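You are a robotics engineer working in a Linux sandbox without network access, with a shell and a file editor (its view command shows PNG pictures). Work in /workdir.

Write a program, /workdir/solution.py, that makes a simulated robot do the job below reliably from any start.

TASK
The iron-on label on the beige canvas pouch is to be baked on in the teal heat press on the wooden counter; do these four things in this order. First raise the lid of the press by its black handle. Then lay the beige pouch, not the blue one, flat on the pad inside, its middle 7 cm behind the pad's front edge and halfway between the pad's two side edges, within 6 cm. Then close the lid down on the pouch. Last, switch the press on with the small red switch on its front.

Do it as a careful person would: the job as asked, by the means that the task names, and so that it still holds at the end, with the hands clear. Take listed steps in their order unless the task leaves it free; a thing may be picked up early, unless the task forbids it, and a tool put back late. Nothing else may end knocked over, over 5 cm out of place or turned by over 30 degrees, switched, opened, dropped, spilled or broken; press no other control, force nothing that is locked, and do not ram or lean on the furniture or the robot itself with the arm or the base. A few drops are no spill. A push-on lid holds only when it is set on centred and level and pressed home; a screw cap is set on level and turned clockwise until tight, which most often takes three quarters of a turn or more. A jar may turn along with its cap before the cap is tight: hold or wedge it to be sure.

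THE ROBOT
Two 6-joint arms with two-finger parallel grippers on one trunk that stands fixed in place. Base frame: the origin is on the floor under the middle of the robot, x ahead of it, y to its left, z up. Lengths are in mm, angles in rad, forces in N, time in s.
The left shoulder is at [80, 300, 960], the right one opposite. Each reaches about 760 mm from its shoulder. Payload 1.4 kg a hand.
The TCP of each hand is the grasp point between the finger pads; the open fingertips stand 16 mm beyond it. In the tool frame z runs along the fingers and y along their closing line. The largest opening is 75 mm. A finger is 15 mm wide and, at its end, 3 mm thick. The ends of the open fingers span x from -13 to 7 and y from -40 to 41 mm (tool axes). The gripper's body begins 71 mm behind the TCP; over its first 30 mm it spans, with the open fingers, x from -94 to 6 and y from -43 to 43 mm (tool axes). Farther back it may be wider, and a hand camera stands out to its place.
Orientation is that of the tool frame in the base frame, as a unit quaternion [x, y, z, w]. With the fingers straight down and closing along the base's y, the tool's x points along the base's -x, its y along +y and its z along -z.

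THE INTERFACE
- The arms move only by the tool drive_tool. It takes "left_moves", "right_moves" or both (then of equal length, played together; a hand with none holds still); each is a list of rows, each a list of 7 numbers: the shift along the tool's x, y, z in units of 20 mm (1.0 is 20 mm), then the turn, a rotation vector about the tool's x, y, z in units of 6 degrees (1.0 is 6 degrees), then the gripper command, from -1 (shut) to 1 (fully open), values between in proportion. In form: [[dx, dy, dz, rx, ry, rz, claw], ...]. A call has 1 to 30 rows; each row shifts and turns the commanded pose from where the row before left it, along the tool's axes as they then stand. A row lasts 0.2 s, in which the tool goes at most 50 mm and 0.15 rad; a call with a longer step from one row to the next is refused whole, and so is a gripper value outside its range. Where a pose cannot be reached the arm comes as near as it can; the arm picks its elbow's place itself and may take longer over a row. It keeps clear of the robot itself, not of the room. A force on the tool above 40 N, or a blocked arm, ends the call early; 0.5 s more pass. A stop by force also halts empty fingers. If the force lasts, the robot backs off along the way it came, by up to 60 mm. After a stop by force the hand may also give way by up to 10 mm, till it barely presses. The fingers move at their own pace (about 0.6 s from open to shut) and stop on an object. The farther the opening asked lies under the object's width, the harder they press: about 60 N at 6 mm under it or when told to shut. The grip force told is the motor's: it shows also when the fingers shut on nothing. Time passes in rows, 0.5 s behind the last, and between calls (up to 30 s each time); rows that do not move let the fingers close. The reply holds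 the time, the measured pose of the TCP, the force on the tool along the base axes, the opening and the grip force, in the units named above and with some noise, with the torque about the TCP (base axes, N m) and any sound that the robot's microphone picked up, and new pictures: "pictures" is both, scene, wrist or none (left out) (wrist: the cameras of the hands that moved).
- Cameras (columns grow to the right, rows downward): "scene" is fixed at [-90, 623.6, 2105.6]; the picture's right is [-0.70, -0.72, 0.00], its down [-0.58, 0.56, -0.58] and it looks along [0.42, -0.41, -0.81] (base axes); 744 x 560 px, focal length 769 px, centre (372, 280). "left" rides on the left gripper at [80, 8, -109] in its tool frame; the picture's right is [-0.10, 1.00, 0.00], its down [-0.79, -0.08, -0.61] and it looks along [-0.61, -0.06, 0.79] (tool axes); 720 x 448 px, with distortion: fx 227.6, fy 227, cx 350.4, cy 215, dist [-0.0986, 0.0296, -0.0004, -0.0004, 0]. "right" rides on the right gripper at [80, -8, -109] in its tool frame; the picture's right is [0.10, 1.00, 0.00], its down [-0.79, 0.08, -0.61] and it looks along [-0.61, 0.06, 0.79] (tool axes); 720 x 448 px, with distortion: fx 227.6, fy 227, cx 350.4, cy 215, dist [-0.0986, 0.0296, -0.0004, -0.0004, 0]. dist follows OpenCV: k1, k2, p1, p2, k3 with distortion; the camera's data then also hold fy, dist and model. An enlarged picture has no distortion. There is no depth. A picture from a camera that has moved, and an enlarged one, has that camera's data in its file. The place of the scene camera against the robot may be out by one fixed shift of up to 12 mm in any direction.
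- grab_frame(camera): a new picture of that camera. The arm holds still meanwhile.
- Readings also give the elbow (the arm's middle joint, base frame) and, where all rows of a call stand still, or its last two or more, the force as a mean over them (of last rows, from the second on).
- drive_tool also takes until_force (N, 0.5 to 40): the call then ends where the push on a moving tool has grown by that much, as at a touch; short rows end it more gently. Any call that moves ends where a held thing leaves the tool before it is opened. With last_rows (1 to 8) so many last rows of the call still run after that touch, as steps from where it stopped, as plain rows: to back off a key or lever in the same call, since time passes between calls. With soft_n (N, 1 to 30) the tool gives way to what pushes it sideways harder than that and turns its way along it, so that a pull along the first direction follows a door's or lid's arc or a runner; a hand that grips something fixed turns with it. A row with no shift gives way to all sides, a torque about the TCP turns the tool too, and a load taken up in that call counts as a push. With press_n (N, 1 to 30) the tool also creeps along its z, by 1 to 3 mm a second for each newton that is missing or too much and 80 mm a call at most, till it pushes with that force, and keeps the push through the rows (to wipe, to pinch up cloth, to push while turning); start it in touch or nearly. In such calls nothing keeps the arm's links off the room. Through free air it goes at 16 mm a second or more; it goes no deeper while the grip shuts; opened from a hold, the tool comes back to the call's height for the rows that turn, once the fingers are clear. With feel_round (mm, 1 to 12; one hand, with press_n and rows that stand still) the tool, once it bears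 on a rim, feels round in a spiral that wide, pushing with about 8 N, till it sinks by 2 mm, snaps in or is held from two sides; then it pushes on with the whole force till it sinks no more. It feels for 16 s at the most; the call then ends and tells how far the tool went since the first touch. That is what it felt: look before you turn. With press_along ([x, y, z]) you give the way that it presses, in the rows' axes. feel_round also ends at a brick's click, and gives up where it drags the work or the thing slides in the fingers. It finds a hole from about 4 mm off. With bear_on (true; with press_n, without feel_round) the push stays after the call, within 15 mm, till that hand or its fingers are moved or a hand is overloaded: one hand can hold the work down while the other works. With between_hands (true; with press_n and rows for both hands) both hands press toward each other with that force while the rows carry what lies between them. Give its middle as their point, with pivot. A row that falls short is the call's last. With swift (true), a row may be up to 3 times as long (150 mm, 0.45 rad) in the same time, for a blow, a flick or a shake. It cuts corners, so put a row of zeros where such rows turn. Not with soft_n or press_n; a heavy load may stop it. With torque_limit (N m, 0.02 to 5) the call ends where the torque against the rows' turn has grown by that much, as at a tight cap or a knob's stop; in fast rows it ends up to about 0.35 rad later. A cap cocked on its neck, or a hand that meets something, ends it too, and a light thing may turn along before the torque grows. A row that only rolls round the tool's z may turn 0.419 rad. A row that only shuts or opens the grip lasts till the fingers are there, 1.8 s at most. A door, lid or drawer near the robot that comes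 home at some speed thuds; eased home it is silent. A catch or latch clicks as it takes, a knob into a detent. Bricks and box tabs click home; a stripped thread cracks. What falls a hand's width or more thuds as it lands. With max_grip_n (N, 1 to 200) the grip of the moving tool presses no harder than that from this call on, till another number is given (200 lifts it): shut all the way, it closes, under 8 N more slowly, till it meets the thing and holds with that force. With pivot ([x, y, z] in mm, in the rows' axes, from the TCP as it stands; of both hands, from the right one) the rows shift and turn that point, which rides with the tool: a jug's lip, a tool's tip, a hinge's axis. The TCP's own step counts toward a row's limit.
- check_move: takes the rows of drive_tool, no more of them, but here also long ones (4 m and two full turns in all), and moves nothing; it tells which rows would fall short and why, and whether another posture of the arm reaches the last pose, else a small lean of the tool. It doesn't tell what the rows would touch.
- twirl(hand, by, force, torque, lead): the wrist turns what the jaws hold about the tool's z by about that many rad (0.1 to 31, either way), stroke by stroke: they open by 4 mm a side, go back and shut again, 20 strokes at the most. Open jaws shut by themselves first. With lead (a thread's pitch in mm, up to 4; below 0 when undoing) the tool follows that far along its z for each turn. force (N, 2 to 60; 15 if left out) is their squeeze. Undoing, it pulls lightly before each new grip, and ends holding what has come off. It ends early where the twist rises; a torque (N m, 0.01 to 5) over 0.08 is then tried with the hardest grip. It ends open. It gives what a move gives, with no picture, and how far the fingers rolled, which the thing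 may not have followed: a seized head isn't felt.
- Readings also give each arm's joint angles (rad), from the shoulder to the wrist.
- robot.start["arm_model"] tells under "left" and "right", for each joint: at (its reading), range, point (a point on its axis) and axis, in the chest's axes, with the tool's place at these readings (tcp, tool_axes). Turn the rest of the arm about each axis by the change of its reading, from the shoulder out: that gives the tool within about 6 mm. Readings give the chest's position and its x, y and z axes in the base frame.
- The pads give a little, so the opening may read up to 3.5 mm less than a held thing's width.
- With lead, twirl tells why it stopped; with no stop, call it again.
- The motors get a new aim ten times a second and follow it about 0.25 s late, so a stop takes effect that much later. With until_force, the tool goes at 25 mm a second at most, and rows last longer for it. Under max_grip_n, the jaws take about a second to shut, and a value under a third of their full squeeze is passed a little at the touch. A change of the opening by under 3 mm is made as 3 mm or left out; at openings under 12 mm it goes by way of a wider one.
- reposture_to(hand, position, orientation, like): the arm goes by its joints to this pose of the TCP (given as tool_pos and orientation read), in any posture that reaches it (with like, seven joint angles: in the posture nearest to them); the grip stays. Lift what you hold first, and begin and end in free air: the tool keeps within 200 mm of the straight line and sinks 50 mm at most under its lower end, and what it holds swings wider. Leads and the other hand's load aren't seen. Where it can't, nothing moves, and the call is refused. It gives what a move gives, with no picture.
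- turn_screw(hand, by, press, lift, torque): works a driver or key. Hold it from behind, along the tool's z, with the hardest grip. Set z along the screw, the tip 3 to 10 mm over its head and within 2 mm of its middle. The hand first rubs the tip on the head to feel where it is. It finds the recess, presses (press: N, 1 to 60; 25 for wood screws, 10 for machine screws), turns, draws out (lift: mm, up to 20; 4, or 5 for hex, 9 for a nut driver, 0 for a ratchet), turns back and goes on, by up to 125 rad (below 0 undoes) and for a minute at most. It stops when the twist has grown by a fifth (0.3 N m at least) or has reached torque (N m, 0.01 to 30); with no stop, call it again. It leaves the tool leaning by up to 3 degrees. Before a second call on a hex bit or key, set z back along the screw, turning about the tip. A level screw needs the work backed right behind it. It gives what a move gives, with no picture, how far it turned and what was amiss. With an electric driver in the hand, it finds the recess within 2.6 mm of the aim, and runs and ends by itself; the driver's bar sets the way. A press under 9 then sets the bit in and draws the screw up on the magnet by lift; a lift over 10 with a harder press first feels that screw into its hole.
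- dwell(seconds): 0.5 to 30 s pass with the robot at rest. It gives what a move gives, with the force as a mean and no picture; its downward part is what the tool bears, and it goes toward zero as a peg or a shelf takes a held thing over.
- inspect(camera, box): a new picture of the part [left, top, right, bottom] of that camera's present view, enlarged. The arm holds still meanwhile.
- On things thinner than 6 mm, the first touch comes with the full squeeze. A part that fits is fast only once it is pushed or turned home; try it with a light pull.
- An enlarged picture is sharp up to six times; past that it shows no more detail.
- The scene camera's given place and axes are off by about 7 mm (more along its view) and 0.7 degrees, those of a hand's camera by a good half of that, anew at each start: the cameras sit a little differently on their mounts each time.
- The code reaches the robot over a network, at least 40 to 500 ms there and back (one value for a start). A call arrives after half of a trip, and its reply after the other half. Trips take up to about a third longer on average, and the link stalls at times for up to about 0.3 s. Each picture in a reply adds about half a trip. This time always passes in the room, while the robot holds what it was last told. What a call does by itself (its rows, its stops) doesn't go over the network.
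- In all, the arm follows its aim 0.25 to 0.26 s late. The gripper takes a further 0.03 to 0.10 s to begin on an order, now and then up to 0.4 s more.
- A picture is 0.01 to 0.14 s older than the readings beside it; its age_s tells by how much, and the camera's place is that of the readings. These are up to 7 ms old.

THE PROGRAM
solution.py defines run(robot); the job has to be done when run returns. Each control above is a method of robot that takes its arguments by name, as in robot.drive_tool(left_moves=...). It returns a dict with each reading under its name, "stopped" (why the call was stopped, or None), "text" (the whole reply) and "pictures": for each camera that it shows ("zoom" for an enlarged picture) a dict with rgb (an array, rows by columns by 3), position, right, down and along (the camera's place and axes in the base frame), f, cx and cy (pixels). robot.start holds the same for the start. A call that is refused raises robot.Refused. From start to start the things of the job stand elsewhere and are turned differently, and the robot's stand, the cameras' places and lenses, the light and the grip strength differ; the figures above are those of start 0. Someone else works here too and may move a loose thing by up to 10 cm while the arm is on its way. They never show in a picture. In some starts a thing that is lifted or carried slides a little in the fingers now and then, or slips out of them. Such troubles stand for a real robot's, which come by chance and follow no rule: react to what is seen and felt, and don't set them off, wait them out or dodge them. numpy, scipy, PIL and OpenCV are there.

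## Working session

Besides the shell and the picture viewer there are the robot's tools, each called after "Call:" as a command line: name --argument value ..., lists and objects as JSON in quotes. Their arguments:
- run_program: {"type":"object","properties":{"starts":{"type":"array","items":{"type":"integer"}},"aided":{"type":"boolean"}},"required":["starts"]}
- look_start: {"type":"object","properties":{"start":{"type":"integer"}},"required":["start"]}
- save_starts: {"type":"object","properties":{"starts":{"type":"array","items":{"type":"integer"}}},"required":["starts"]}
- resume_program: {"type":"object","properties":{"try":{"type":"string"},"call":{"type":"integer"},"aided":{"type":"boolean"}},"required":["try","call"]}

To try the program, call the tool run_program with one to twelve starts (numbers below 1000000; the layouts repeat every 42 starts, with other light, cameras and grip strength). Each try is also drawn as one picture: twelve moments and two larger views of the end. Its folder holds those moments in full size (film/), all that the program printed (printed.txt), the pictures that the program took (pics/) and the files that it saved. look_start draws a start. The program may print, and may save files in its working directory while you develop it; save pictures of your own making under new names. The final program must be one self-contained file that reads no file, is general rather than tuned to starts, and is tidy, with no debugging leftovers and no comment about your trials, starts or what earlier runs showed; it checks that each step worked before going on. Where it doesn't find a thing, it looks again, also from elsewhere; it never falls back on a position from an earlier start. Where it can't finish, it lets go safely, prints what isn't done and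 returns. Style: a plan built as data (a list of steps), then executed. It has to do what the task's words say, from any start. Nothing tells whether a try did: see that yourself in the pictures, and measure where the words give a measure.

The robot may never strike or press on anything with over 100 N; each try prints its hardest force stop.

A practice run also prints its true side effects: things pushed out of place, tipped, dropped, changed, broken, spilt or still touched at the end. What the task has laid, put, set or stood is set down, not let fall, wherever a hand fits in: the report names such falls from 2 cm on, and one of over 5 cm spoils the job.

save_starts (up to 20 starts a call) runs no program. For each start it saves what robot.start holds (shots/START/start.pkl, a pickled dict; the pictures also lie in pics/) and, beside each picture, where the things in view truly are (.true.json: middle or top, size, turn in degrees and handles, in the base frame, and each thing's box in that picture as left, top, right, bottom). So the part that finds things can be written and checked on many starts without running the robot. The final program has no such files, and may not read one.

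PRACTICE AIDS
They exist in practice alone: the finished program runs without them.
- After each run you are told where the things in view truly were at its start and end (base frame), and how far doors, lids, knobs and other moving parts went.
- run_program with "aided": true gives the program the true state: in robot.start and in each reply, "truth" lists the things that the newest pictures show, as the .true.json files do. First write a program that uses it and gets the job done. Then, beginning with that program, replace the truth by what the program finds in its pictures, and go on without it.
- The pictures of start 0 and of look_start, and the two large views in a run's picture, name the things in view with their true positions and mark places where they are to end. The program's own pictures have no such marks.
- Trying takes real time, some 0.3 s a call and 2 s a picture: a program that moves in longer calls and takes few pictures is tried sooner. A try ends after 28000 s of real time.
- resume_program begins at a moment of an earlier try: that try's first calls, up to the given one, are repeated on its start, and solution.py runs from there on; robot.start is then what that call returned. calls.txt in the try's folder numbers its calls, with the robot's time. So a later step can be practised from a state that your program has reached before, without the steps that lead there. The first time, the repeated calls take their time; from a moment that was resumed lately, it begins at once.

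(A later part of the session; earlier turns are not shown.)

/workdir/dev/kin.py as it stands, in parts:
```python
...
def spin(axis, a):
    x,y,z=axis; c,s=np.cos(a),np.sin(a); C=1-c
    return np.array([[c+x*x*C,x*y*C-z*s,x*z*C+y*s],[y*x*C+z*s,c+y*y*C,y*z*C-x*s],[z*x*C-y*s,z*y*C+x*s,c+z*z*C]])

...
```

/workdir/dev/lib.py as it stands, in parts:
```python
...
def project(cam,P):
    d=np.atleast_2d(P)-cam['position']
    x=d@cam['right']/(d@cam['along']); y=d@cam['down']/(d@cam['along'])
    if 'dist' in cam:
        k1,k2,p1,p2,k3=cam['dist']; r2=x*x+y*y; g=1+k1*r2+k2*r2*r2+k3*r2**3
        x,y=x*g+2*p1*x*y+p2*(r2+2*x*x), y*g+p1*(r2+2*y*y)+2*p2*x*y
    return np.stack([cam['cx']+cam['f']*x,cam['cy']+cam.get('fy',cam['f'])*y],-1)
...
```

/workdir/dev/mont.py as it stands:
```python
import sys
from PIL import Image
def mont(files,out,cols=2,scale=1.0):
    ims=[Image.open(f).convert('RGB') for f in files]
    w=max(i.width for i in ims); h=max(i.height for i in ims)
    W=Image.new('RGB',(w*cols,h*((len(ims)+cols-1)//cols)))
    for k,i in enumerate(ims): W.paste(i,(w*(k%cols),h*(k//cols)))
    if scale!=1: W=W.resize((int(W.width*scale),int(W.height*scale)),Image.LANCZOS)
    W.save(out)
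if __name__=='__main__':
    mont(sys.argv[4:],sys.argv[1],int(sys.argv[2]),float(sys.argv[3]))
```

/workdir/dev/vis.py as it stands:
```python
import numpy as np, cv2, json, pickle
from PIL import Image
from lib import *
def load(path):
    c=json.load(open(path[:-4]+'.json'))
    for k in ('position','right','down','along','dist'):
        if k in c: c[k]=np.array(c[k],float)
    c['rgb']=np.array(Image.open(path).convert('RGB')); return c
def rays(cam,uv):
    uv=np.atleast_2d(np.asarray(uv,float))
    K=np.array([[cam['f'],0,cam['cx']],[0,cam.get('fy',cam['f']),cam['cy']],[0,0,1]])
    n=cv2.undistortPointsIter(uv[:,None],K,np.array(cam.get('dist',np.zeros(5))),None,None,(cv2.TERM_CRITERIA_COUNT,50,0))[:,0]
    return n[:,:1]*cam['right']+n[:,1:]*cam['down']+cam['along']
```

View /workdir/pics/b.png

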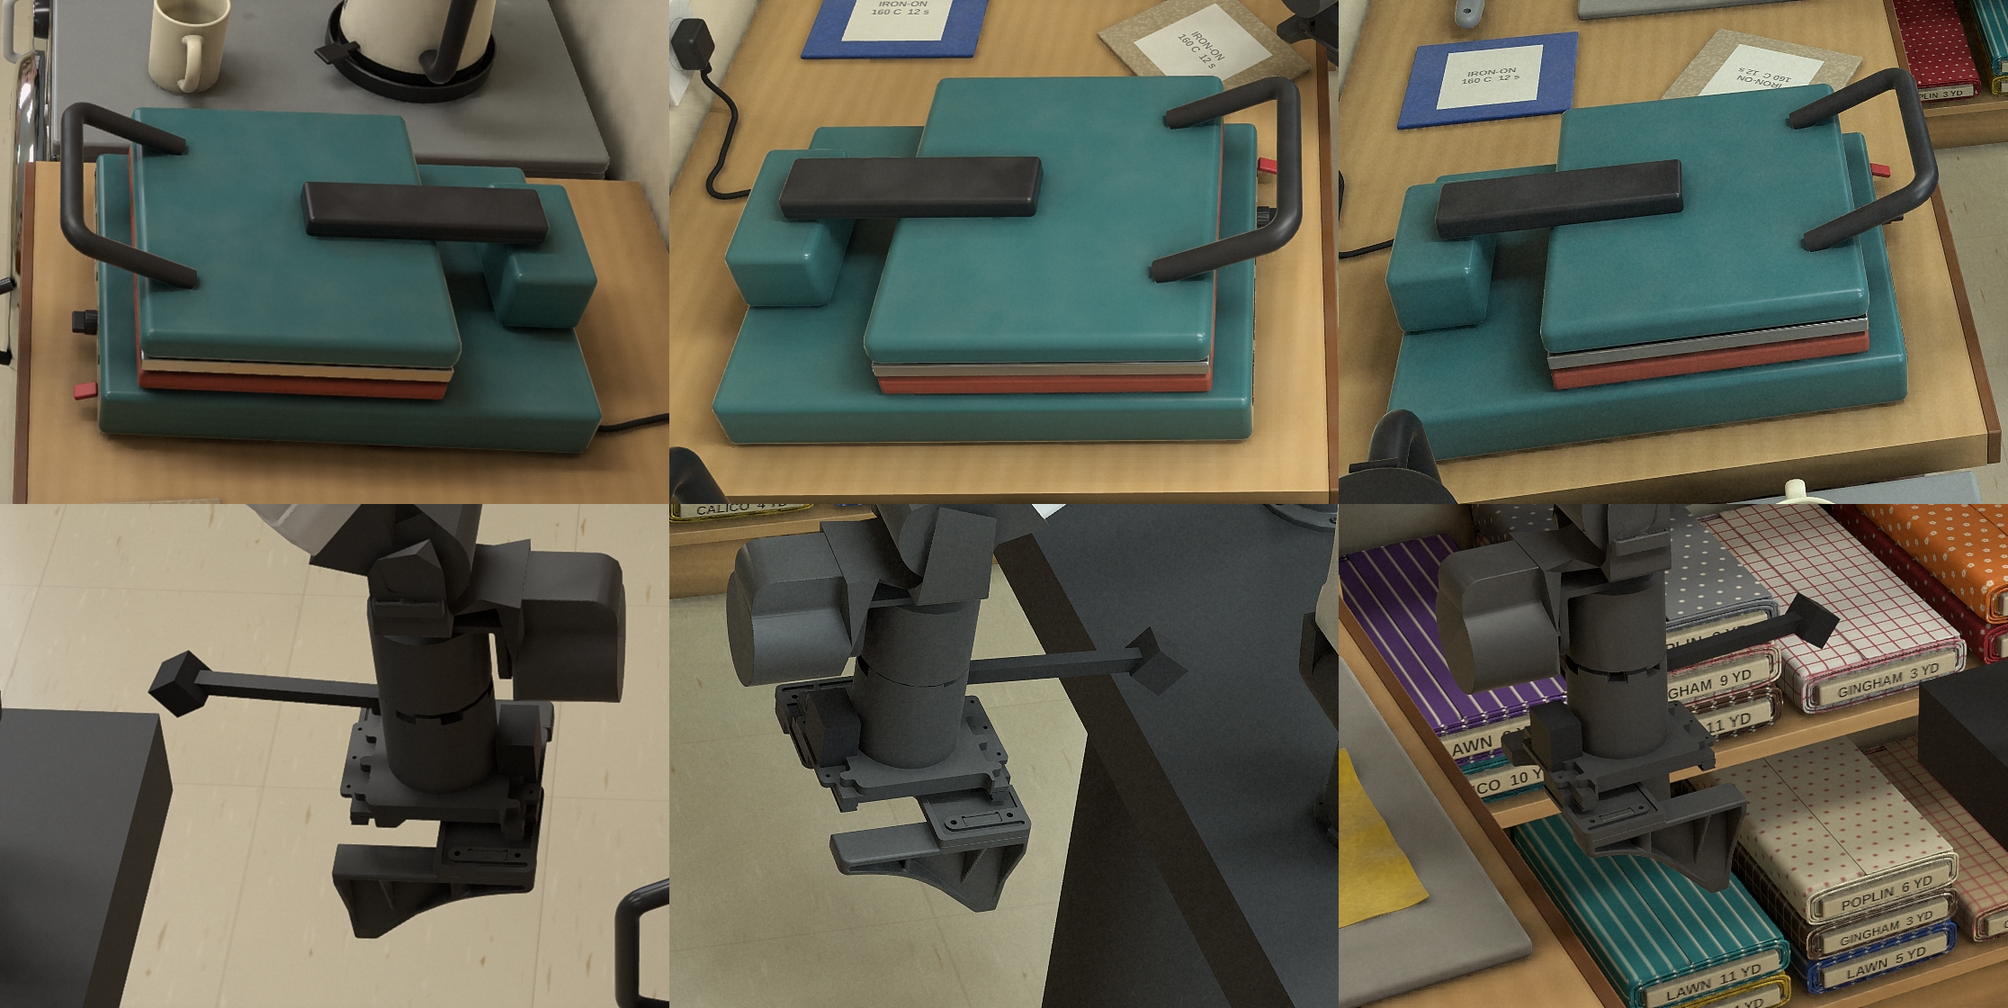

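View /workdir/pics/a.png

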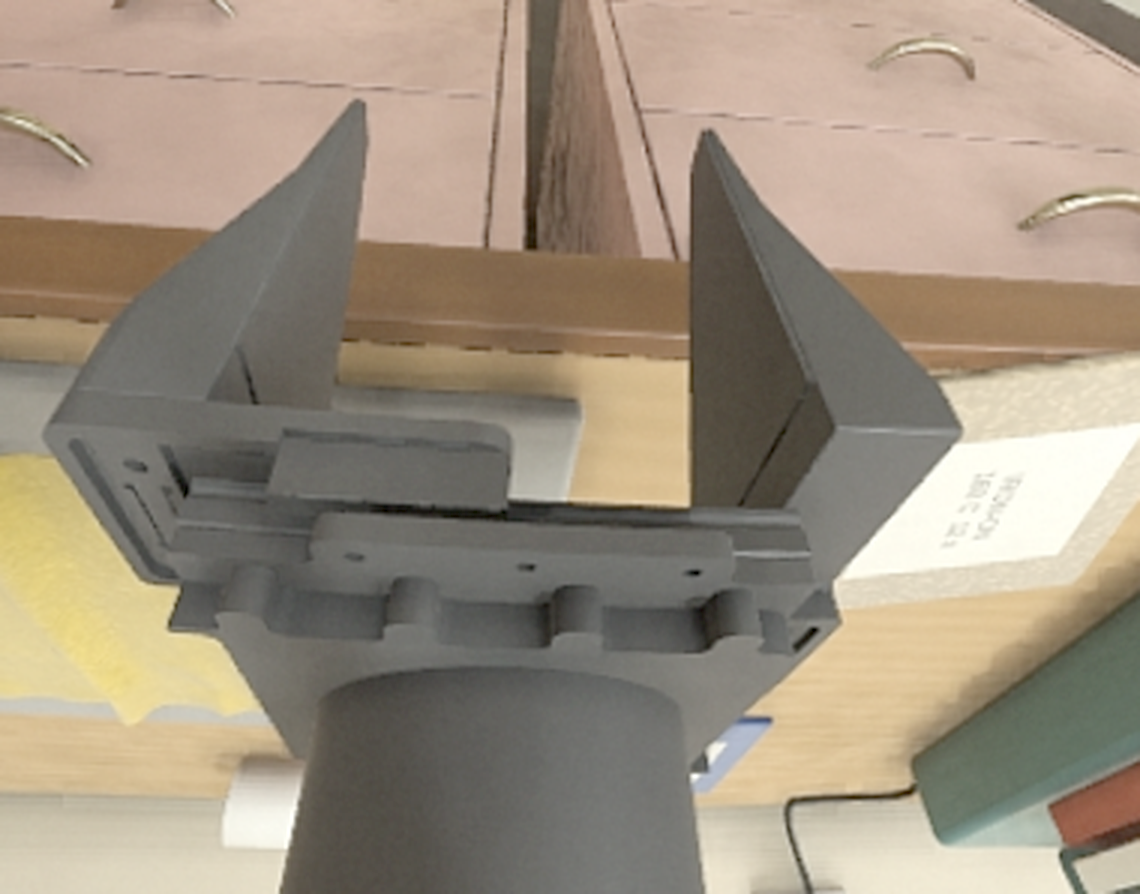

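```bash
cd /workdir/dev; cat > model.py <<'E'
from vis import *
from scipy.ndimage import map_coordinates, gaussian_filter
from scipy.optimize import least_squares
import itertools
D0=dict(bh=55,br=8,pu0=20,pu1=280,pv=140,lu0=15,lu1=285,lv=145,lw0=95,lw1=120,lr=8,hu0=335,hu1=405,hv=70,hw=120,edge=-44,sv=8,sl=22,st=4,hbv=95,hr=11,hlu=50,hlw=120)
HINGE=np.array([360,0,130.])
def parts(D,lid=0,sw=0):
    I=np.eye(3); S=spin([0,1,0],np.radians(lid)); out=[]
    def box(name,col,u0,u1,v,w0,w1,r,R=I,about=HINGE,vc=0):
        c=np.array([(u0+u1)/2,vc,(w0+w1)/2]); out.append(dict(name=name,col=col,c=about+R@(c-about),R=R,h=np.array([(u1-u0)/2,v,(w1-w0)/2]),r=r))
    box('base','teal',0,410,150,0,D['bh'],D['br'])
    box('pad','red',D['pu0'],D['pu1'],D['pv'],D['bh']-5,75,2)
    box('platen','',D['pu0'],D['pu1'],D['pv'],81,D['lw0']+3,1,S)
    box('lid','teal',D['lu0'],D['lu1'],D['lv'],D['lw0'],D['lw1'],D['lr'],S)
    box('post','teal',D['hu0'],D['hu1'],D['hv'],D['bh']-8,D['hw'],D['lr'])
    box('arm','',150,370,30,120,140,3,S)
    box('bar','dark',-30-D['hr'],-30+D['hr'],D['hbv'],170-D['hr'],170+D['hr'],D['hr']-0.01,S)
    box('switch','red',-D['sl'],5,D['sv'],28-D['st'],28+D['st'],1.5,spin([0,1,0],np.radians(sw-20)),np.array([0,-120,28.]),-120)
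    box('dial','',-20,0,14,18,46,3,vc=-50)
    return out
def hit(part,o,d,shrink=0):
    oo=(o-part['c'])@part['R']; dd=d@part['R']; dd=np.where(np.abs(dd)<1e-9,1e-9,dd); h=part['h']-shrink
    a=(-h-oo)/dd; b=(h-oo)/dd; t0=np.minimum(a,b).max(1); t1=np.maximum(a,b).min(1)
    return np.where((t0<t1)&(t0>0),t0,np.inf)
def samples(ps,eye,gap=10):
    out=[]
    for k,p in enumerate(ps):
        if not p['col']: continue
        e=(eye-p['c'])@p['R']; hi=p['h']-p['r']
        for ax in range(3):
            if hi[ax]<2: continue
            a,b=(ax+1)%3,(ax+2)%3
            for sa,sb in itertools.product((-1,1),(-1,1)):
                if (sa*e[a]>p['h'][a])==(sb*e[b]>p['h'][b]): continue
                n=max(3,int(2*hi[ax]/gap))
                for t in (np.arange(n)+.5)/n*2-1:
                    s=np.zeros(3); s[ax]=t*0.95; s[a]=sa; s[b]=sb; out.append((k,ax,*s))
    return np.array(out)
def place(ps,S,eye):
    k=S[:,0].astype(int); ax=S[:,1].astype(int)
    R=np.array([p['R'] for p in ps])[k]; c=np.array([p['c'] for p in ps])[k]; r=np.array([p['r'] for p in ps])[k]; h=np.array([p['h'] for p in ps])[k]-r[:,None]
    P=c+np.einsum('nij,nj->ni',R,S[:,2:]*h); T=R[np.arange(len(k)),:,ax]
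    N=np.cross(T,P-eye); N/=np.linalg.norm(N,axis=1)[:,None]
    out=np.einsum('nij,nj->ni',R,S[:,2:]*(np.arange(3)!=ax[:,None]))
    N*=np.sign((N*out).sum(1))[:,None]
    return P+N*r[:,None],T,N
def visible(ps,S,eye):
    P,T,N=place(ps,S,eye); k=S[:,0].astype(int)
    t=np.array([hit(p,eye,P+N*1.0-eye,p['r']*0.2) for p in ps]); t[k,np.arange(len(k))]=np.inf
    first=t.argmin(0); tf=t.min(0); cols=np.array([p['col'] for p in ps])
    return (tf>1.0)&~(np.isfinite(tf)&(cols[first]==cols[k]))
def maps(rgb):
    f=gaussian_filter(rgb.astype(np.float32),(0.7,0.7,0)); R,G,B=f.transpose(2,0,1); s=R+G+B+15
    return dict(teal=np.clip((np.minimum(G,B)-R)/s/0.14-0.1,0,1)*np.clip(1-((B-G)/s-0.08)/0.05,0,1),red=np.clip(((R-2*G+B)/s-0.08)/0.12,0,1),dark=np.clip((330-s)/150,0,1)*np.clip(1.5-(f.max(2)-f.min(2))/s*10,0,1),
       trim=np.clip(-np.log(s)*1.5+10,0,2),f=f)
def moved(cam,x):
    c=dict(cam); R=Rot.from_rotvec(x[3:6]).as_matrix(); c['position']=cam['position']+x[:3]
    for k in ('right','down','along'): c[k]=R@cam[k]
    return c
def in_frame(cam,O,A):
    c=dict(cam); c['position']=(cam['position']-O)@A
    for k in ('right','down','along'): c[k]=cam[k]@A
    return c
def search(M,cols,uv,n,L,w=3):
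    s=np.arange(-L-w,L+w+0.1,0.5); pts=uv[:,None]+s[None,:,None]*n[:,None]
    prof=np.zeros(pts.shape[:2])
    for c in set(cols): prof[cols==c]=map_coordinates(M[c],[pts[cols==c][...,1]-.5,pts[cols==c][...,0]-.5],order=1,mode='nearest')
    cs=np.cumsum(np.pad(prof,((0,0),(1,0))),1); m=2*w; i=np.arange(m,len(s)-m)
    sc=((cs[:,i]-cs[:,i-m])-(cs[:,i+m+1]-cs[:,i+1]))/m
    j=(sc*(1-0.3*np.abs(s[i])/L)).argmax(1); q=sc[np.arange(len(j)),j]; off=s[i][j]
    s2=np.arange(-3,3.1,0.5); pts=uv[:,None]+(off[:,None]+s2)[...,None]*n[:,None]
    col=np.stack([map_coordinates(M['f'][...,c],[pts[...,1]-.5,pts[...,0]-.5],order=1,mode='nearest') for c in range(3)],-1)
    d=col[:,-2:].mean(1)-col[:,:2].mean(1); g=np.maximum(np.einsum('nsc,nc->ns',np.diff(col,axis=1),d),0)**2+1e-9
    return off+(g*(s2[1:]-.25)).sum(1)/g.sum(1),q
def all_points(D,view,cam):
    ps=parts(D,view['lid']); P,T,N=place(ps,view['S'],cam['position'])
    E=np.array([[D['edge'],v,0] for v in view['ev']]).reshape(-1,3)
    return np.vstack([P,E]),np.vstack([N,np.tile([-1.,0,0],(len(E),1))]),np.vstack([T,np.tile([0,1.,0],(len(E),1))])
def associate(D,view,L):
    cam=moved(view['cam'],view['x']); ps=parts(D,view['lid']); S=samples(ps,cam['position']); S=S[visible(ps,S,cam['position'])]
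    view['S']=S; view['ev']=np.arange(-500,180,15.)
    P,N,T=all_points(D,view,cam); cols=np.array([ps[int(k)]['col'] for k in S[:,0]]+['trim']*len(view['ev']))
    uv=project(cam,P); t=project(cam,P+T)-uv; n=np.c_[t[:,1],-t[:,0]]; n/=np.linalg.norm(n,axis=1)[:,None]
    n*=np.sign(((project(cam,P+N)-uv)*n).sum(1))[:,None]; n[cols=='trim']*=-1
    h,w=cam['rgb'].shape[:2]; d=P-cam['position']
    ok=(uv>5).all(1)&(uv<[w-5,h-5]).all(1)&(d@cam['along']>0.4*np.linalg.norm(d,axis=1))
    off,q=search(view['M'],cols,uv,n,L if True else L)
    ok&=q>0.3
    view.update(ok=ok,tgt=uv+n*off[:,None],n=n,uv=uv)
def resid(D,view,x):
    cam=moved(view['cam'],x); P,_,_=all_points(D,view,cam)
    return ((project(cam,P)-view['tgt'])*view['n']).sum(1)[view['ok']]
def fit(D,view,Ls=(30,20,12,8,5,4)):
    for L in Ls:
        associate(D,view,L)
        view['x']=least_squares(lambda x:np.r_[resid(D,view,x),x[:3]/10,x[3:]/0.05],view['x'],loss='cauchy',f_scale=L/4,x_scale=[1,1,1,.003,.003,.003]).x
    associate(D,view,4); r=resid(D,view,view['x']); return len(r),np.median(np.abs(r))
def draw(D,view):
    im=view['cam']['rgb'].copy()
    for p,t,o in zip(view['uv'],view['tgt'],view['ok']):
        if np.abs(p).max()<5000: cv2.circle(im,tuple(np.round((p-.5)*8).astype(int).tolist()),10,(255,255,0) if o else (255,0,255),-1,cv2.LINE_AA,3)
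    return im
def mkview(path,O,yaw,lid):
    cam=in_frame(load(path),np.array(O,float),spin([0,0,1],np.radians(yaw)))
    return dict(cam=cam,lid=lid,x=np.zeros(6),M=maps(cam['rgb']),path=path)
E
cat > calib.py <<'E'
from model import *
r='../runs/'
V=[mkview(r+'004_start0/pics/001_zoom.png',[550,200,850],0,0),mkview(r+'006_start1/pics/001_zoom.png',[550,250,850],0,0),mkview(r+'006_start3/pics/001_zoom.png',[550,300,850],0,0),
mkview(r+'006_start8/pics/001_zoom.png',[565.3,-212.1,850],-45,0),mkview(r+'006_start21/pics/001_zoom.png',[550,200,850],0,0),mkview(r+'006_start38/pics/001_zoom.png',[550,200,850],0,0),mkview(r+'006_start42/pics/001_zoom.png',[550,200,850],0,0),
mkview(r+'005_start0/pics/021_zoom.png',[550,200,850],0,47.3),mkview(r+'005_start0/pics/002_zoom.png',[550,200,850],0,0),mkview(r+'004_start0/pics/014_zoom.png',[550,200,850],0,0),mkview(r+'004_start0/pics/010_left.png',[550,200,850],0,0),mkview(r+'004_start0/pics/012_left.png',[550,200,850],0,0)]
D=dict(D0); keys=[k for k in D if k not in('hlu','hlw','hbv')]
for v in V: print(fit(D,v),v['x'][:3],np.degrees(v['x'][3:]))
for it,L in enumerate((10,8,6,4,4)):
    for v in V: associate(D,v,L)
    def f(z):
        DD=dict(D,**dict(zip(keys,z[:len(keys)]))); X=z[len(keys):].reshape(-1,6)
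        return np.concatenate([resid(DD,v,x) for v,x in zip(V,X)]+[(z[:len(keys)]-[D0[k] for k in keys])/10])
    z=least_squares(f,np.r_[[D[k] for k in keys],np.ravel([v['x'] for v in V])],loss='cauchy',f_scale=L/4,x_scale=np.r_[np.ones(len(keys)),[1,1,1,.003,.003,.003]*len(V)],max_nfev=12).x
    D.update(zip(keys,z)); 
    for v,x in zip(V,z[len(keys):].reshape(-1,6)): v['x']=x
print({k:round(float(D[k]),1) for k in D})
for i,v in enumerate(V):
    print(fit(D,v,(4,)),v['x'][:3],np.degrees(v['x'][3:])); Image.fromarray(draw(D,v)).save(f'/tmp/v{i}.png')
pickle.dump((D,[(v['path'],moved(v['cam'],v['x'])) for v in V]),open('calib.pkl','wb'))
E
time python3 calib.py; python3 mont.py ../pics/a.png 3 0.9 /tmp/v{0,2,3,7,8,9}.png
```

```text
(159, np.float64(0.563806436415073)) [26.66  2.88 79.55] [ 0.42  3.12 -0.65]
(171, np.float64(1.497617218285792)) [-11.21  30.81  -2.67] [-1.64 -0.09  1.52]
(111, np.float64(0.5807140192203442)) [ 21.79 -67.59 -68.28] [4.49 0.89 0.98]
(143, np.float64(0.5113413323128094)) [-2.03 18.42 -7.89] [-0.16 -0.39 -0.08]
(186, np.float64(0.4557059783641919)) [-19.15  -8.62  -9.26] [-0.15 -0.91 -0.26]
(129, np.float64(0.7791999230787088)) [-54.37  24.2  -10.37] [-0.95 -2.3   2.65]
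(86, np.float64(0.72794975724744)) [ -10.74  -57.   -157.94] [ 7.44 -1.23 -0.94]
(111, np.float64(0.3539102207448208)) [22.19  2.97 13.94] [ 2.59  2.11 -0.72]
(71, np.float64(0.6226390645298883)) [-28.52  70.42  10.3 ] [ 0.12 -0.32 -4.95]
(57, np.float64(0.6022437172989149)) [-28.15 -13.24  66.15] [ 4.37 13.6   4.45]
(112, np.float64(1.1018287128890187)) [2.01 0.4  7.23] [1.17 1.56 0.65]
(126, np.float64(1.4989482037404858)) [-23.25 -95.76 -29.87] [ 2.49 -4.61 16.34]
{'bh': 56.5, 'br': 11.8, 'pu0': 30.4, 'pu1': 279.9, 'pv': 138.9, 'lu0': 28.2, 'lu1': 281.8, 'lv': 141.3, 'lw0': 89.3, 'lw1': 128.3, 'lr': 15.0, 'hu0': 333.5, 'hu1': 411.0, 'hv': 59.3, 'hw': 121.8, 'edge': -58.9, 'sv': 6.1, 'sl': 22.1, 'st': 3.2, 'hbv': 95.0, 'hr': 9.5, 'hlu': 50.0, 'hlw': 120.0}
(194, np.float64(0.7051066341071868)) [ -0.53 -30.4   23.01] [0.54 1.17 0.82]
(228, np.float64(0.3654211694178613)) [  5.33 -24.84  11.51] [1.83 0.58 0.84]
(159, np.float64(0.4460926239347621)) [ 14.76 -65.74 -68.73] [4.5  0.5  0.81]
(171, np.float64(0.29174757396231316)) [ 2.83  7.85 -4.71] [ 0.28 -0.15 -0.14]
(202, np.float64(0.3025068881768257)) [ -6.06 -10.75  -5.99] [-0.05 -0.28 -0.47]
(173, np.float64(0.2784379198865806)) [ 3.76  8.89 -4.26] [-0.03  0.55  0.31]
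(108, np.float64(0.35801413320863984)) [ 21.29 -57.97 -61.86] [3.91 0.35 1.21]
(136, np.float64(0.12970947952406742)) [ 2.99  2.65 -1.02] [ 2.64  0.13 -0.67]
(50, np.float64(0.30084115385926596)) [-15.07  22.89   2.94] [ 2.08 -0.94 -1.13]
(85, np.float64(0.27892902161759525)) [-27.8    3.33  33.77] [3.24 6.98 0.67]
(120, np.float64(0.285137649319132)) [6.73 2.31 2.82] [ 2.44  0.89 -0.98]
(129, np.float64(0.8908081626626467)) [-15.23 -48.84 -35.69] [ 1.49 -6.12  8.05]
real	0m15.534s
user	0m20.065s
sys	0m0.224s
```

View /workdir/pics/a.png

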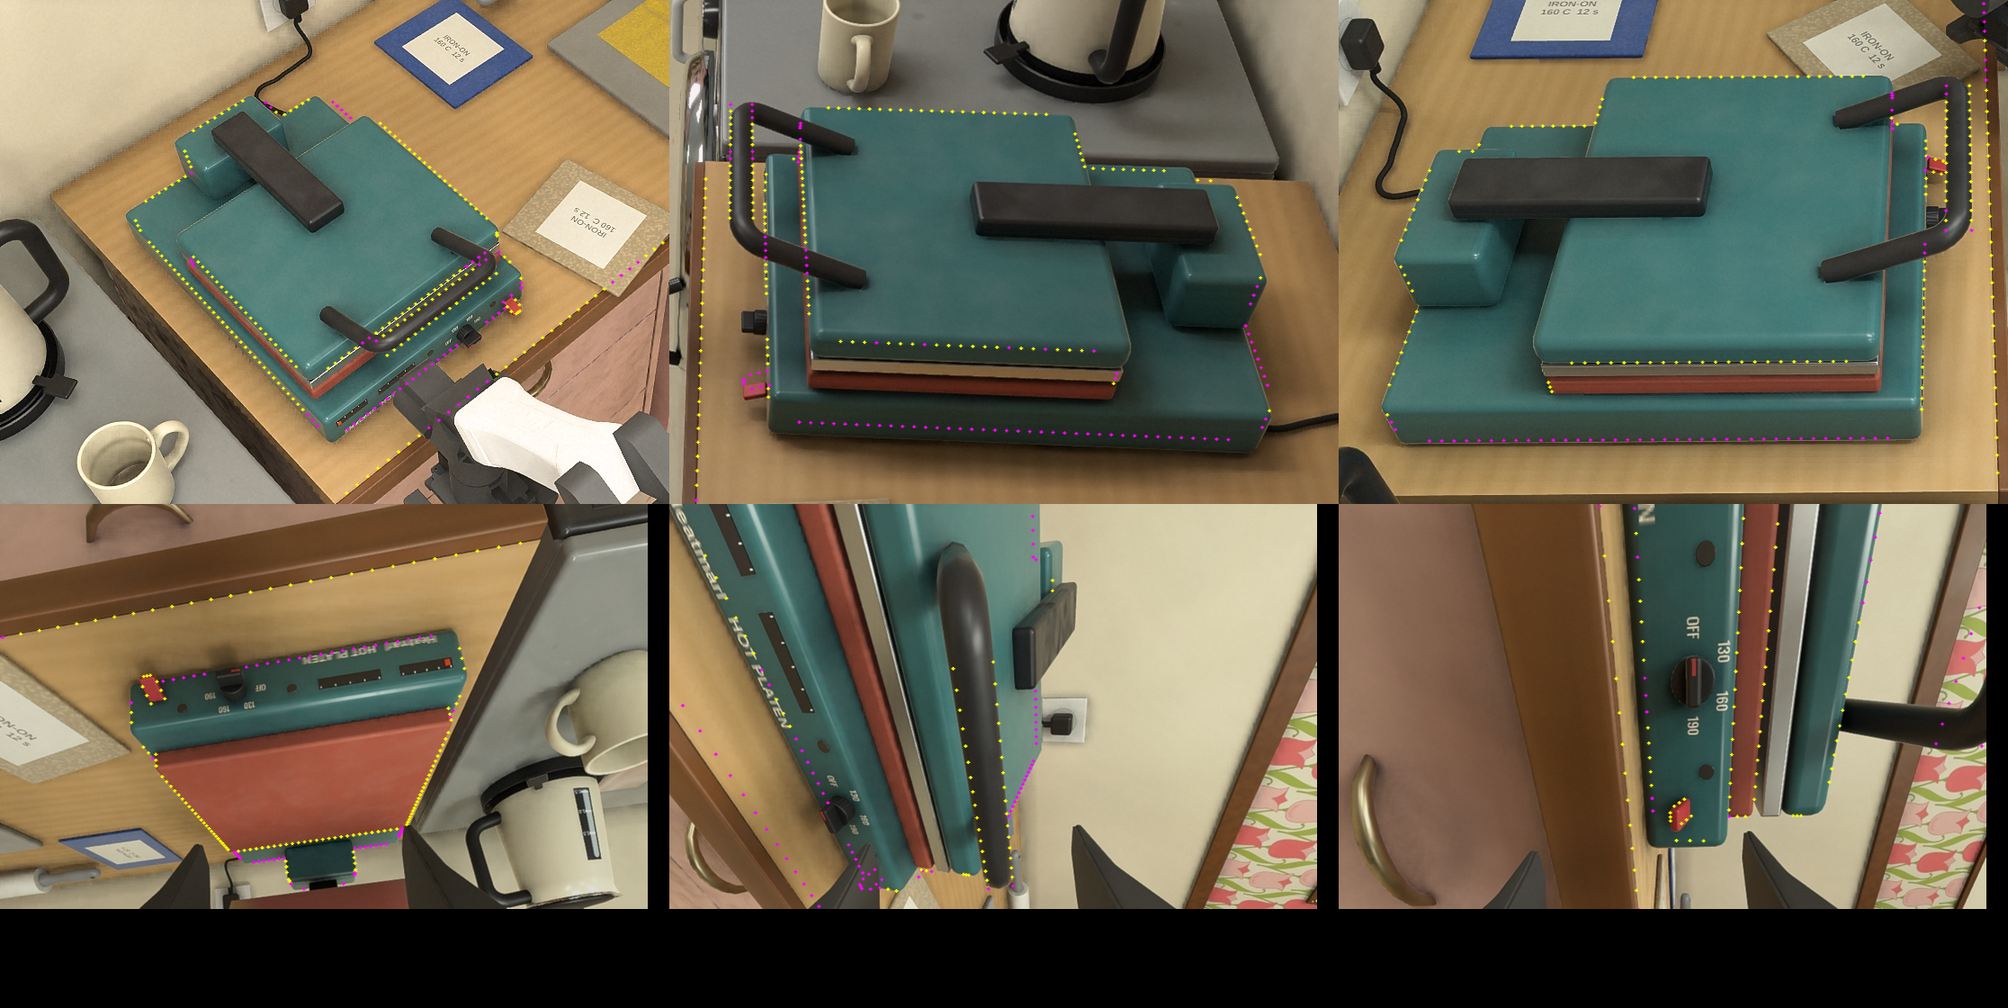

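```bash
cd /workdir/dev; python3 - <<'E'
import re
s=open('model.py').read()
s=s.replace("np.clip((np.minimum(G,B)-R)/s/0.14-0.1,0,1)*np.clip(1-((B-G)/s-0.08)/0.05,0,1)","np.clip((G-R)/s/0.14+0.1,0,1)*np.clip(1-((B-G)/s-0.08)/0.05,0,1)")
s=s.replace("D['bh']-5,75,2)","D['bh'],75,1.5)").replace("bh=55,br=8","bh=55,br=5").replace("lr=8,","lr=6,").replace("edge=-44,sv=8,sl=22,st=4","edge=-58,sv=7,sl=22,st=3").replace("lu0=15,lu1=285,lv=145","lu0=20,lu1=280,lv=140").replace("hu1=405,hv=70","hu1=410,hv=60").replace("hr=11","hr=10")
s=s.replace("P+N*1.0-eye,p['r']*0.2","P+N*0.3-eye,p['r']*0.2+1").replace("return (tf>1.0)&","return (tf>1.0-3/np.linalg.norm(P-eye,axis=1))&")
s=s.replace("x[:3]/10,x[3:]/0.05]","x[:3]/view['sp'],x[3:]/view['sr']]").replace("M=maps(cam['rgb']),","M=maps(cam['rgb']),sp=3,sr=0.004 if cam['position'][2]>600 else 0.03,")
s=s.replace("view['x']=least_squares(lambda x:np.r_[resid(D,view,x),x[:3]/view['sp'],x[3:]/view['sr']],view['x'],loss='cauchy',f_scale=L/4,","view['x']=least_squares(lambda x:np.r_[rob(resid(D,view,x),L/4)/max(1,L/8),x[:3]/view['sp'],x[3:]/view['sr']],view['x'],")
s+="\ndef rob(r,c): return np.sign(r)*c*np.sqrt(np.log1p((r/c)**2))\n"
open('model.py','w').write(s)
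s=open('calib.py').read()
s=s.replace("'hbv')]","'hbv','pu0','pu1')]").replace("for v in V: print(fit","for v in V[7:]: v['x'][3]=0.04\nfor v in V: print(fit")
s=s.replace("[resid(DD,v,x) for v,x in zip(V,X)]","[np.r_[rob(resid(DD,v,x),L/4),x[:3]/v['sp']/3,x[3:]/v['sr']/3] for v,x in zip(V,X)]").replace("loss='cauchy',f_scale=L/4,","").replace("/10])","/3])")
open('calib.py','w').write(s)
E
python3 calib.py | tail -13; python3 mont.py ../pics/a.png 3 0.9 /tmp/v{0,2,3,7,8,9}.png
```

```text
{'bh': 57.1, 'br': 10.5, 'pu0': 20.0, 'pu1': 280.0, 'pv': 139.5, 'lu0': 28.7, 'lu1': 281.3, 'lv': 141.2, 'lw0': 92.6, 'lw1': 126.3, 'lr': 10.5, 'hu0': 336.1, 'hu1': 409.9, 'hv': 59.9, 'hw': 121.8, 'edge': -58.2, 'sv': 6.9, 'sl': 21.8, 'st': 2.2, 'hbv': 95.0, 'hr': 9.5, 'hlu': 50.0, 'hlw': 120.0}
(217, np.float64(0.3193354513567276)) [-0.03 -2.08 -1.73] [-0.57  0.61 -0.02]
(251, np.float64(0.3430165185577376)) [ 2.38 -1.28  2.49] [0.6  0.27 0.48]
(258, np.float64(0.30744082413407653)) [ 6.52  6.45 -5.56] [0.46 0.17 0.58]
(271, np.float64(0.36568287170574426)) [ 1.03  4.9  -3.73] [ 0.42 -0.32 -0.16]
(248, np.float64(0.30900130833645956)) [-7.56 -8.86 -7.27] [-0.15 -0.36 -0.45]
(230, np.float64(0.25469604011759905)) [-0.6   9.34 -5.48] [-0.13  0.29  0.35]
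(230, np.float64(0.3044395076270092)) [  3.4   11.22 -12.16] [ 0.15 -0.03  0.34]
(176, np.float64(0.15321674608622007)) [3.04 3.13 1.39] [ 2.61  0.29 -0.7 ]
(115, np.float64(0.4758001126272369)) [ 0.58 -4.06  1.12] [ 2.24  0.25 -0.02]
(74, np.float64(0.2567568707185046)) [-1.55 -1.36  3.55] [ 3.22 -0.06  0.23]
(212, np.float64(0.3175109177885371)) [3.29 2.5  0.44] [ 2.43  0.1  -0.95]
(222, np.float64(0.6120694804433799)) [ 2.28 -5.89 -6.99] [ 2.78 -1.73  0.55]
```

View /workdir/pics/a.png

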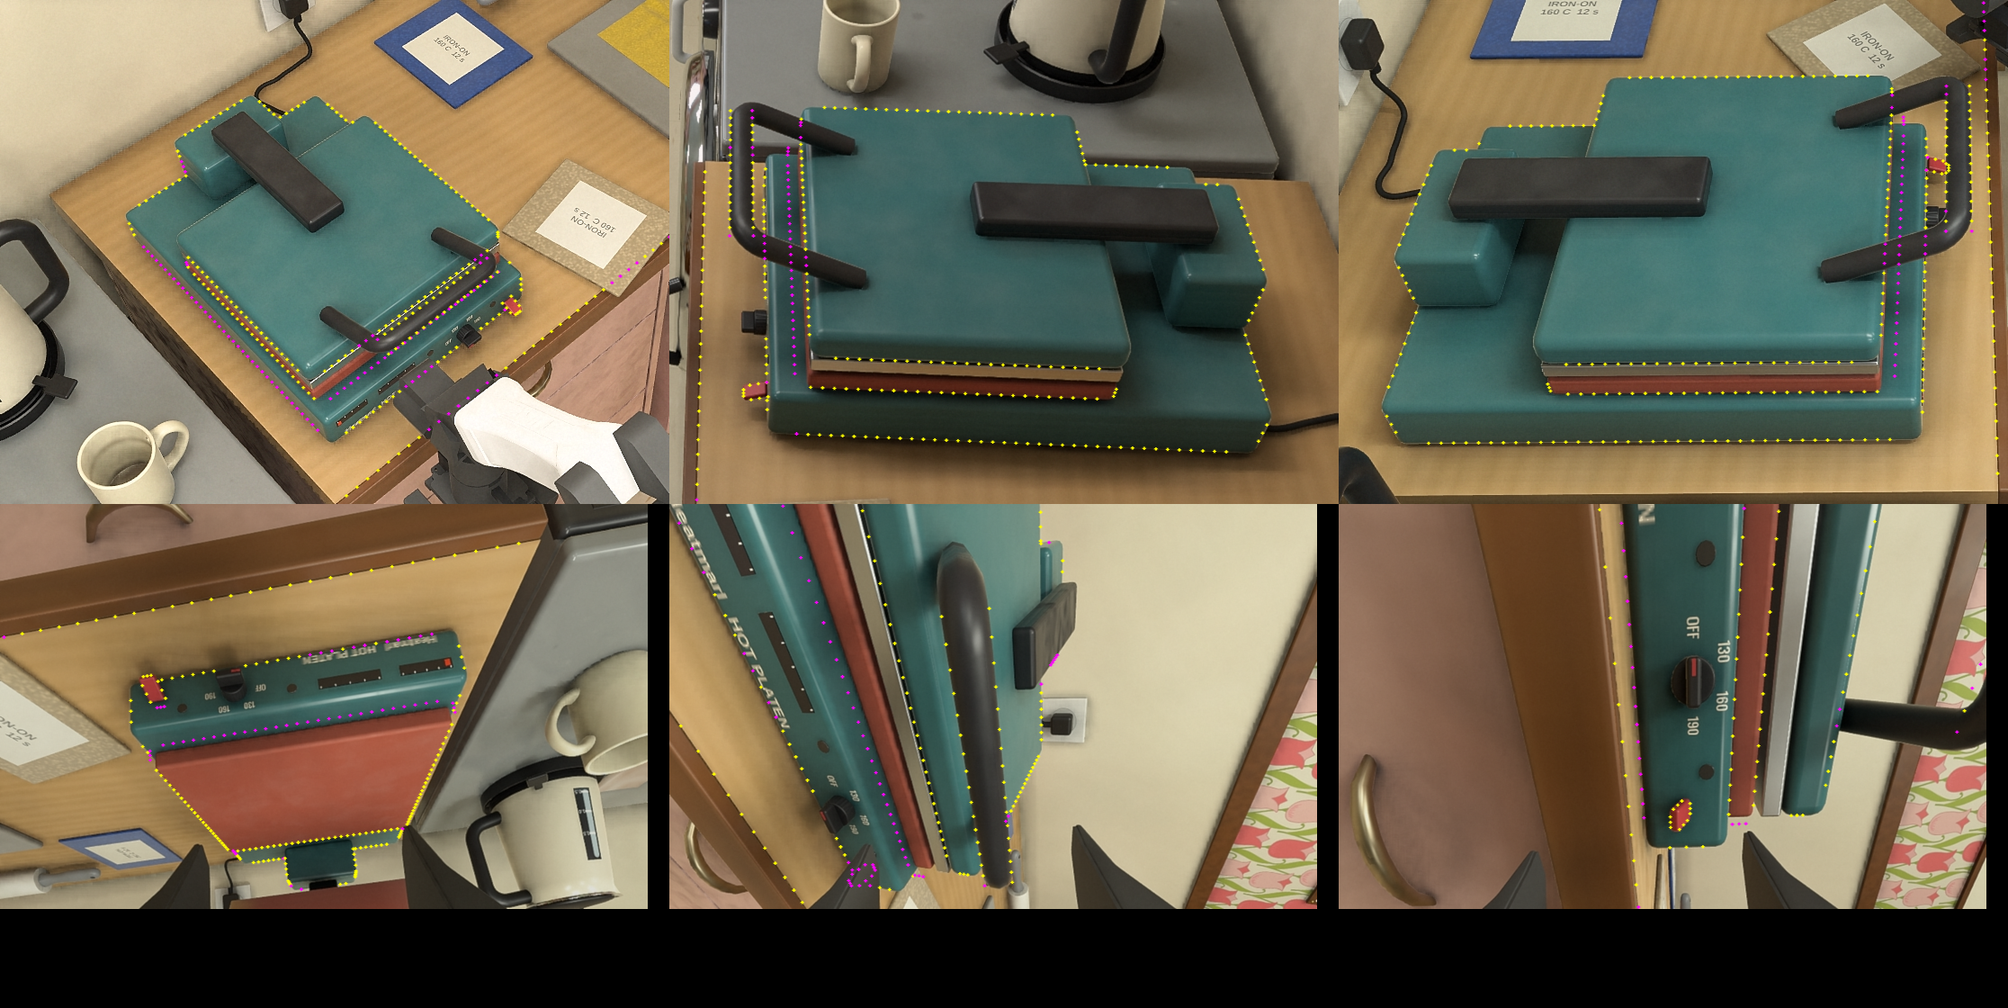

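```bash
cd /workdir/dev; sed -i "s/,'pu0','pu1')/)/" calib.py; sed -i "s/pu0=20/pu0=30/; s/lu0=20/lu0=29/; s/br=5/br=8/; s/lr=6/lr=8/; s/lw0=95,lw1=120/lw0=94,lw1=125/" model.py
sed -i "s/D\['bh'\],75,1.5)/D['bh'],D['pw'],1.5)/; s/D0=dict(/D0=dict(pw=75,/" model.py
python3 calib.py | tail -13; python3 -c "
from PIL import Image
a=Image.open('../runs/005_start0/film.png').crop((110,740,430,860)).resize((1280,480),Image.LANCZOS); b=Image.open('/tmp/v7.png'); c=Image.open('/tmp/v9.png')
W=Image.new('RGB',(1440,930)); W.paste(a,(0,0)); W.paste(b,(0,480)); W.paste(c,(720,480)); W.save('../pics/a.png')"
```

```text
{'pw': 74.9, 'bh': 56.3, 'br': 10.0, 'pu0': 30.5, 'pu1': 279.4, 'pv': 139.2, 'lu0': 28.6, 'lu1': 281.2, 'lv': 141.4, 'lw0': 93.3, 'lw1': 125.4, 'lr': 9.9, 'hu0': 336.0, 'hu1': 409.8, 'hv': 59.7, 'hw': 121.1, 'edge': -58.3, 'sv': 6.6, 'sl': 21.6, 'st': 2.8, 'hbv': 95.0, 'hr': 9.5, 'hlu': 50.0, 'hlw': 120.0}
(225, np.float64(0.30591282871653797)) [ 0.95 -2.03 -1.47] [-0.58  0.65 -0.01]
(275, np.float64(0.29512975286836374)) [ 3.32 -1.07  2.86] [0.59 0.33 0.48]
(259, np.float64(0.31140577463237984)) [ 6.83  7.14 -5.41] [0.42 0.19 0.58]
(252, np.float64(0.379446235593206)) [ 1.43  4.31 -3.39] [ 0.46 -0.28 -0.15]
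(251, np.float64(0.26669912561353376)) [-7.42 -9.17 -7.51] [-0.14 -0.35 -0.45]
(231, np.float64(0.2565079960895645)) [-0.8   8.8  -5.47] [-0.09  0.3   0.36]
(255, np.float64(0.28714728064225825)) [  3.67  11.99 -12.27] [ 0.12 -0.01  0.32]
(207, np.float64(0.16376552486330165)) [3.43 3.03 0.29] [ 2.61  0.25 -0.69]
(143, np.float64(0.38330360438088396)) [ 1.15 -4.34  1.47] [ 2.31  0.39 -0.1 ]
(82, np.float64(0.3188837585294433)) [ 0.34 -2.87  5.81] [3.18 0.72 0.21]
(213, np.float64(0.24529539780016207)) [3.83 2.68 0.8 ] [ 2.42  0.21 -0.98]
(184, np.float64(0.2868211152317591)) [ 3.63 -3.93 -1.42] [ 2.65 -0.6   0.1 ]
```

View /workdir/pics/a.png

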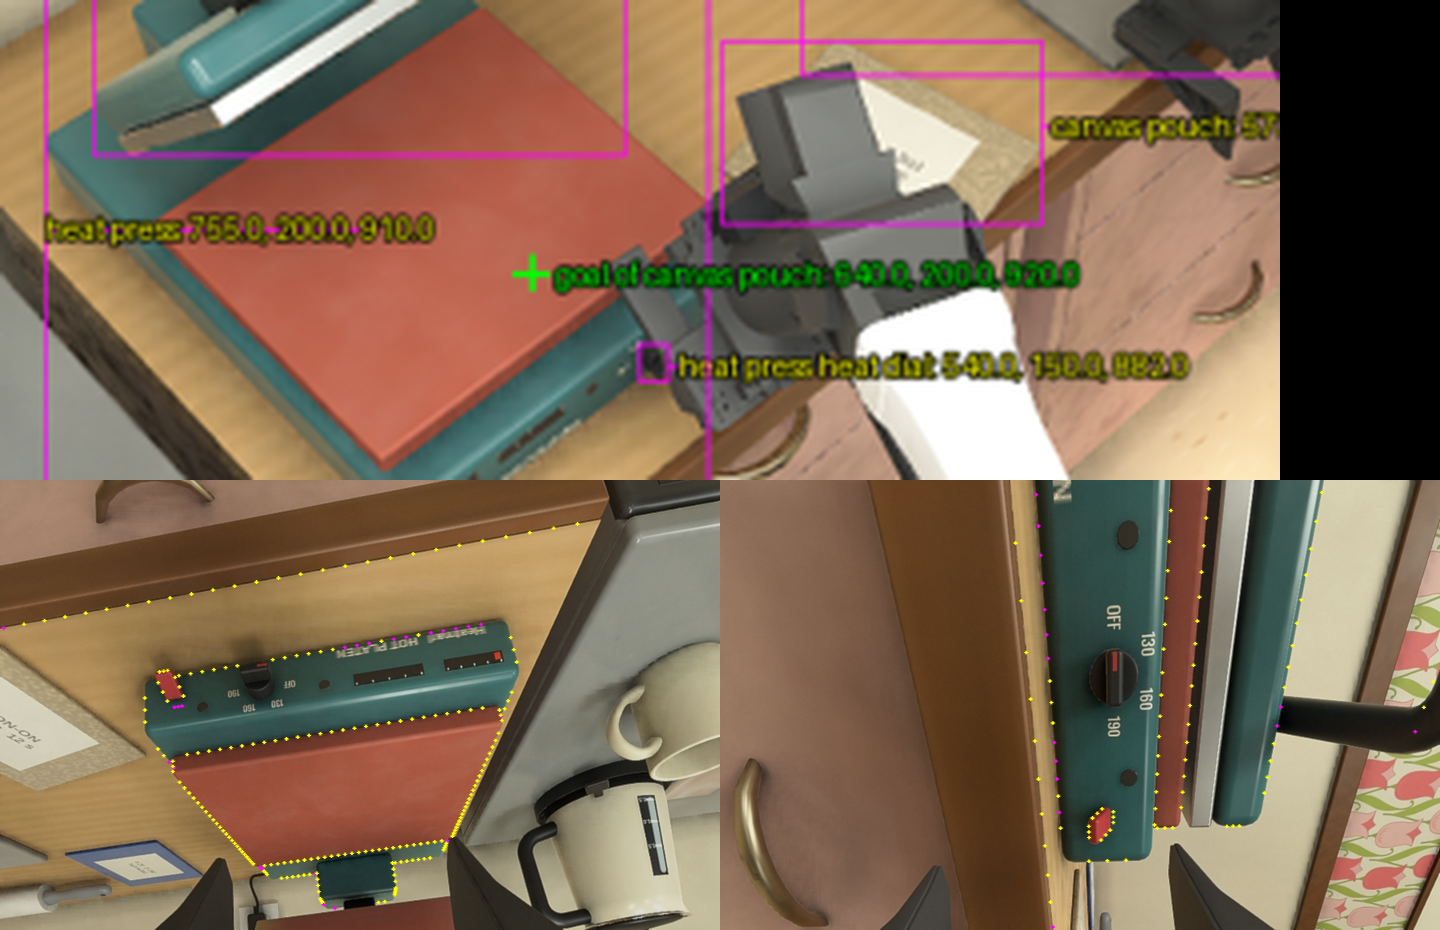

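```bash
cd /workdir/dev; cat > t2.py <<'E'
from model import *
D,C=pickle.load(open('calib.pkl','rb'))
def top(cam,u0,u1,v0,v1,w,s):
    U,V=np.meshgrid(np.arange(u1,u0,-s),np.arange(v1,v0,-s),indexing='ij')
    uv=project(cam,np.stack([U.ravel(),V.ravel(),np.full(U.size,w)],1)).reshape(*U.shape,2).astype(np.float32)-.5
    return cv2.remap(cam['rgb'],uv[...,0],uv[...,1],cv2.INTER_LINEAR)
ims=[]
for i in (0,1,3):
    im=top(C[i][1],-120,180,-420,-120,6 if i<3 else 0,0.6)
    ims.append(im)
Image.fromarray(np.hstack(ims)).save('../pics/a.png')
cam=C[3][1]; 
for i in (2,3,4):
    im=top(C[i][1],-90,-40,60,140,0,1.0).mean(1); print(i,[(int(-40-k),im[k].astype(int).tolist()) for k in range(14,40,2)])
E
python3 t2.py
```

```text
2 [(-54, [182, 146, 100]), (-56, [177, 141, 96]), (-58, [155, 121, 84]), (-60, [106, 72, 46]), (-62, [114, 76, 52]), (-64, [115, 77, 53]), (-66, [114, 77, 54]), (-68, [113, 78, 57]), (-70, [119, 93, 74]), (-72, [87, 74, 58]), (-74, [88, 76, 60]), (-76, [90, 80, 62]), (-78, [108, 97, 73])]
3 [(-54, [212, 177, 120]), (-56, [208, 172, 116]), (-58, [198, 164, 116]), (-60, [129, 90, 56]), (-62, [133, 90, 55]), (-64, [134, 91, 57]), (-66, [134, 91, 57]), (-68, [101, 68, 42]), (-70, [8, 6, 4]), (-72, [0, 0, 0]), (-74, [0, 0, 0]), (-76, [0, 0, 0]), (-78, [0, 0, 0])]
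4 [(-54, [175, 149, 100]), (-56, [169, 143, 96]), (-58, [155, 130, 92]), (-60, [104, 75, 48]), (-62, [105, 72, 45]), (-64, [105, 73, 46]), (-66, [104, 72, 45]), (-68, [99, 68, 42]), (-70, [135, 118, 92]), (-72, [141, 135, 109]), (-74, [141, 135, 109]), (-76, [140, 135, 109]), (-78, [141, 135, 109])]
```

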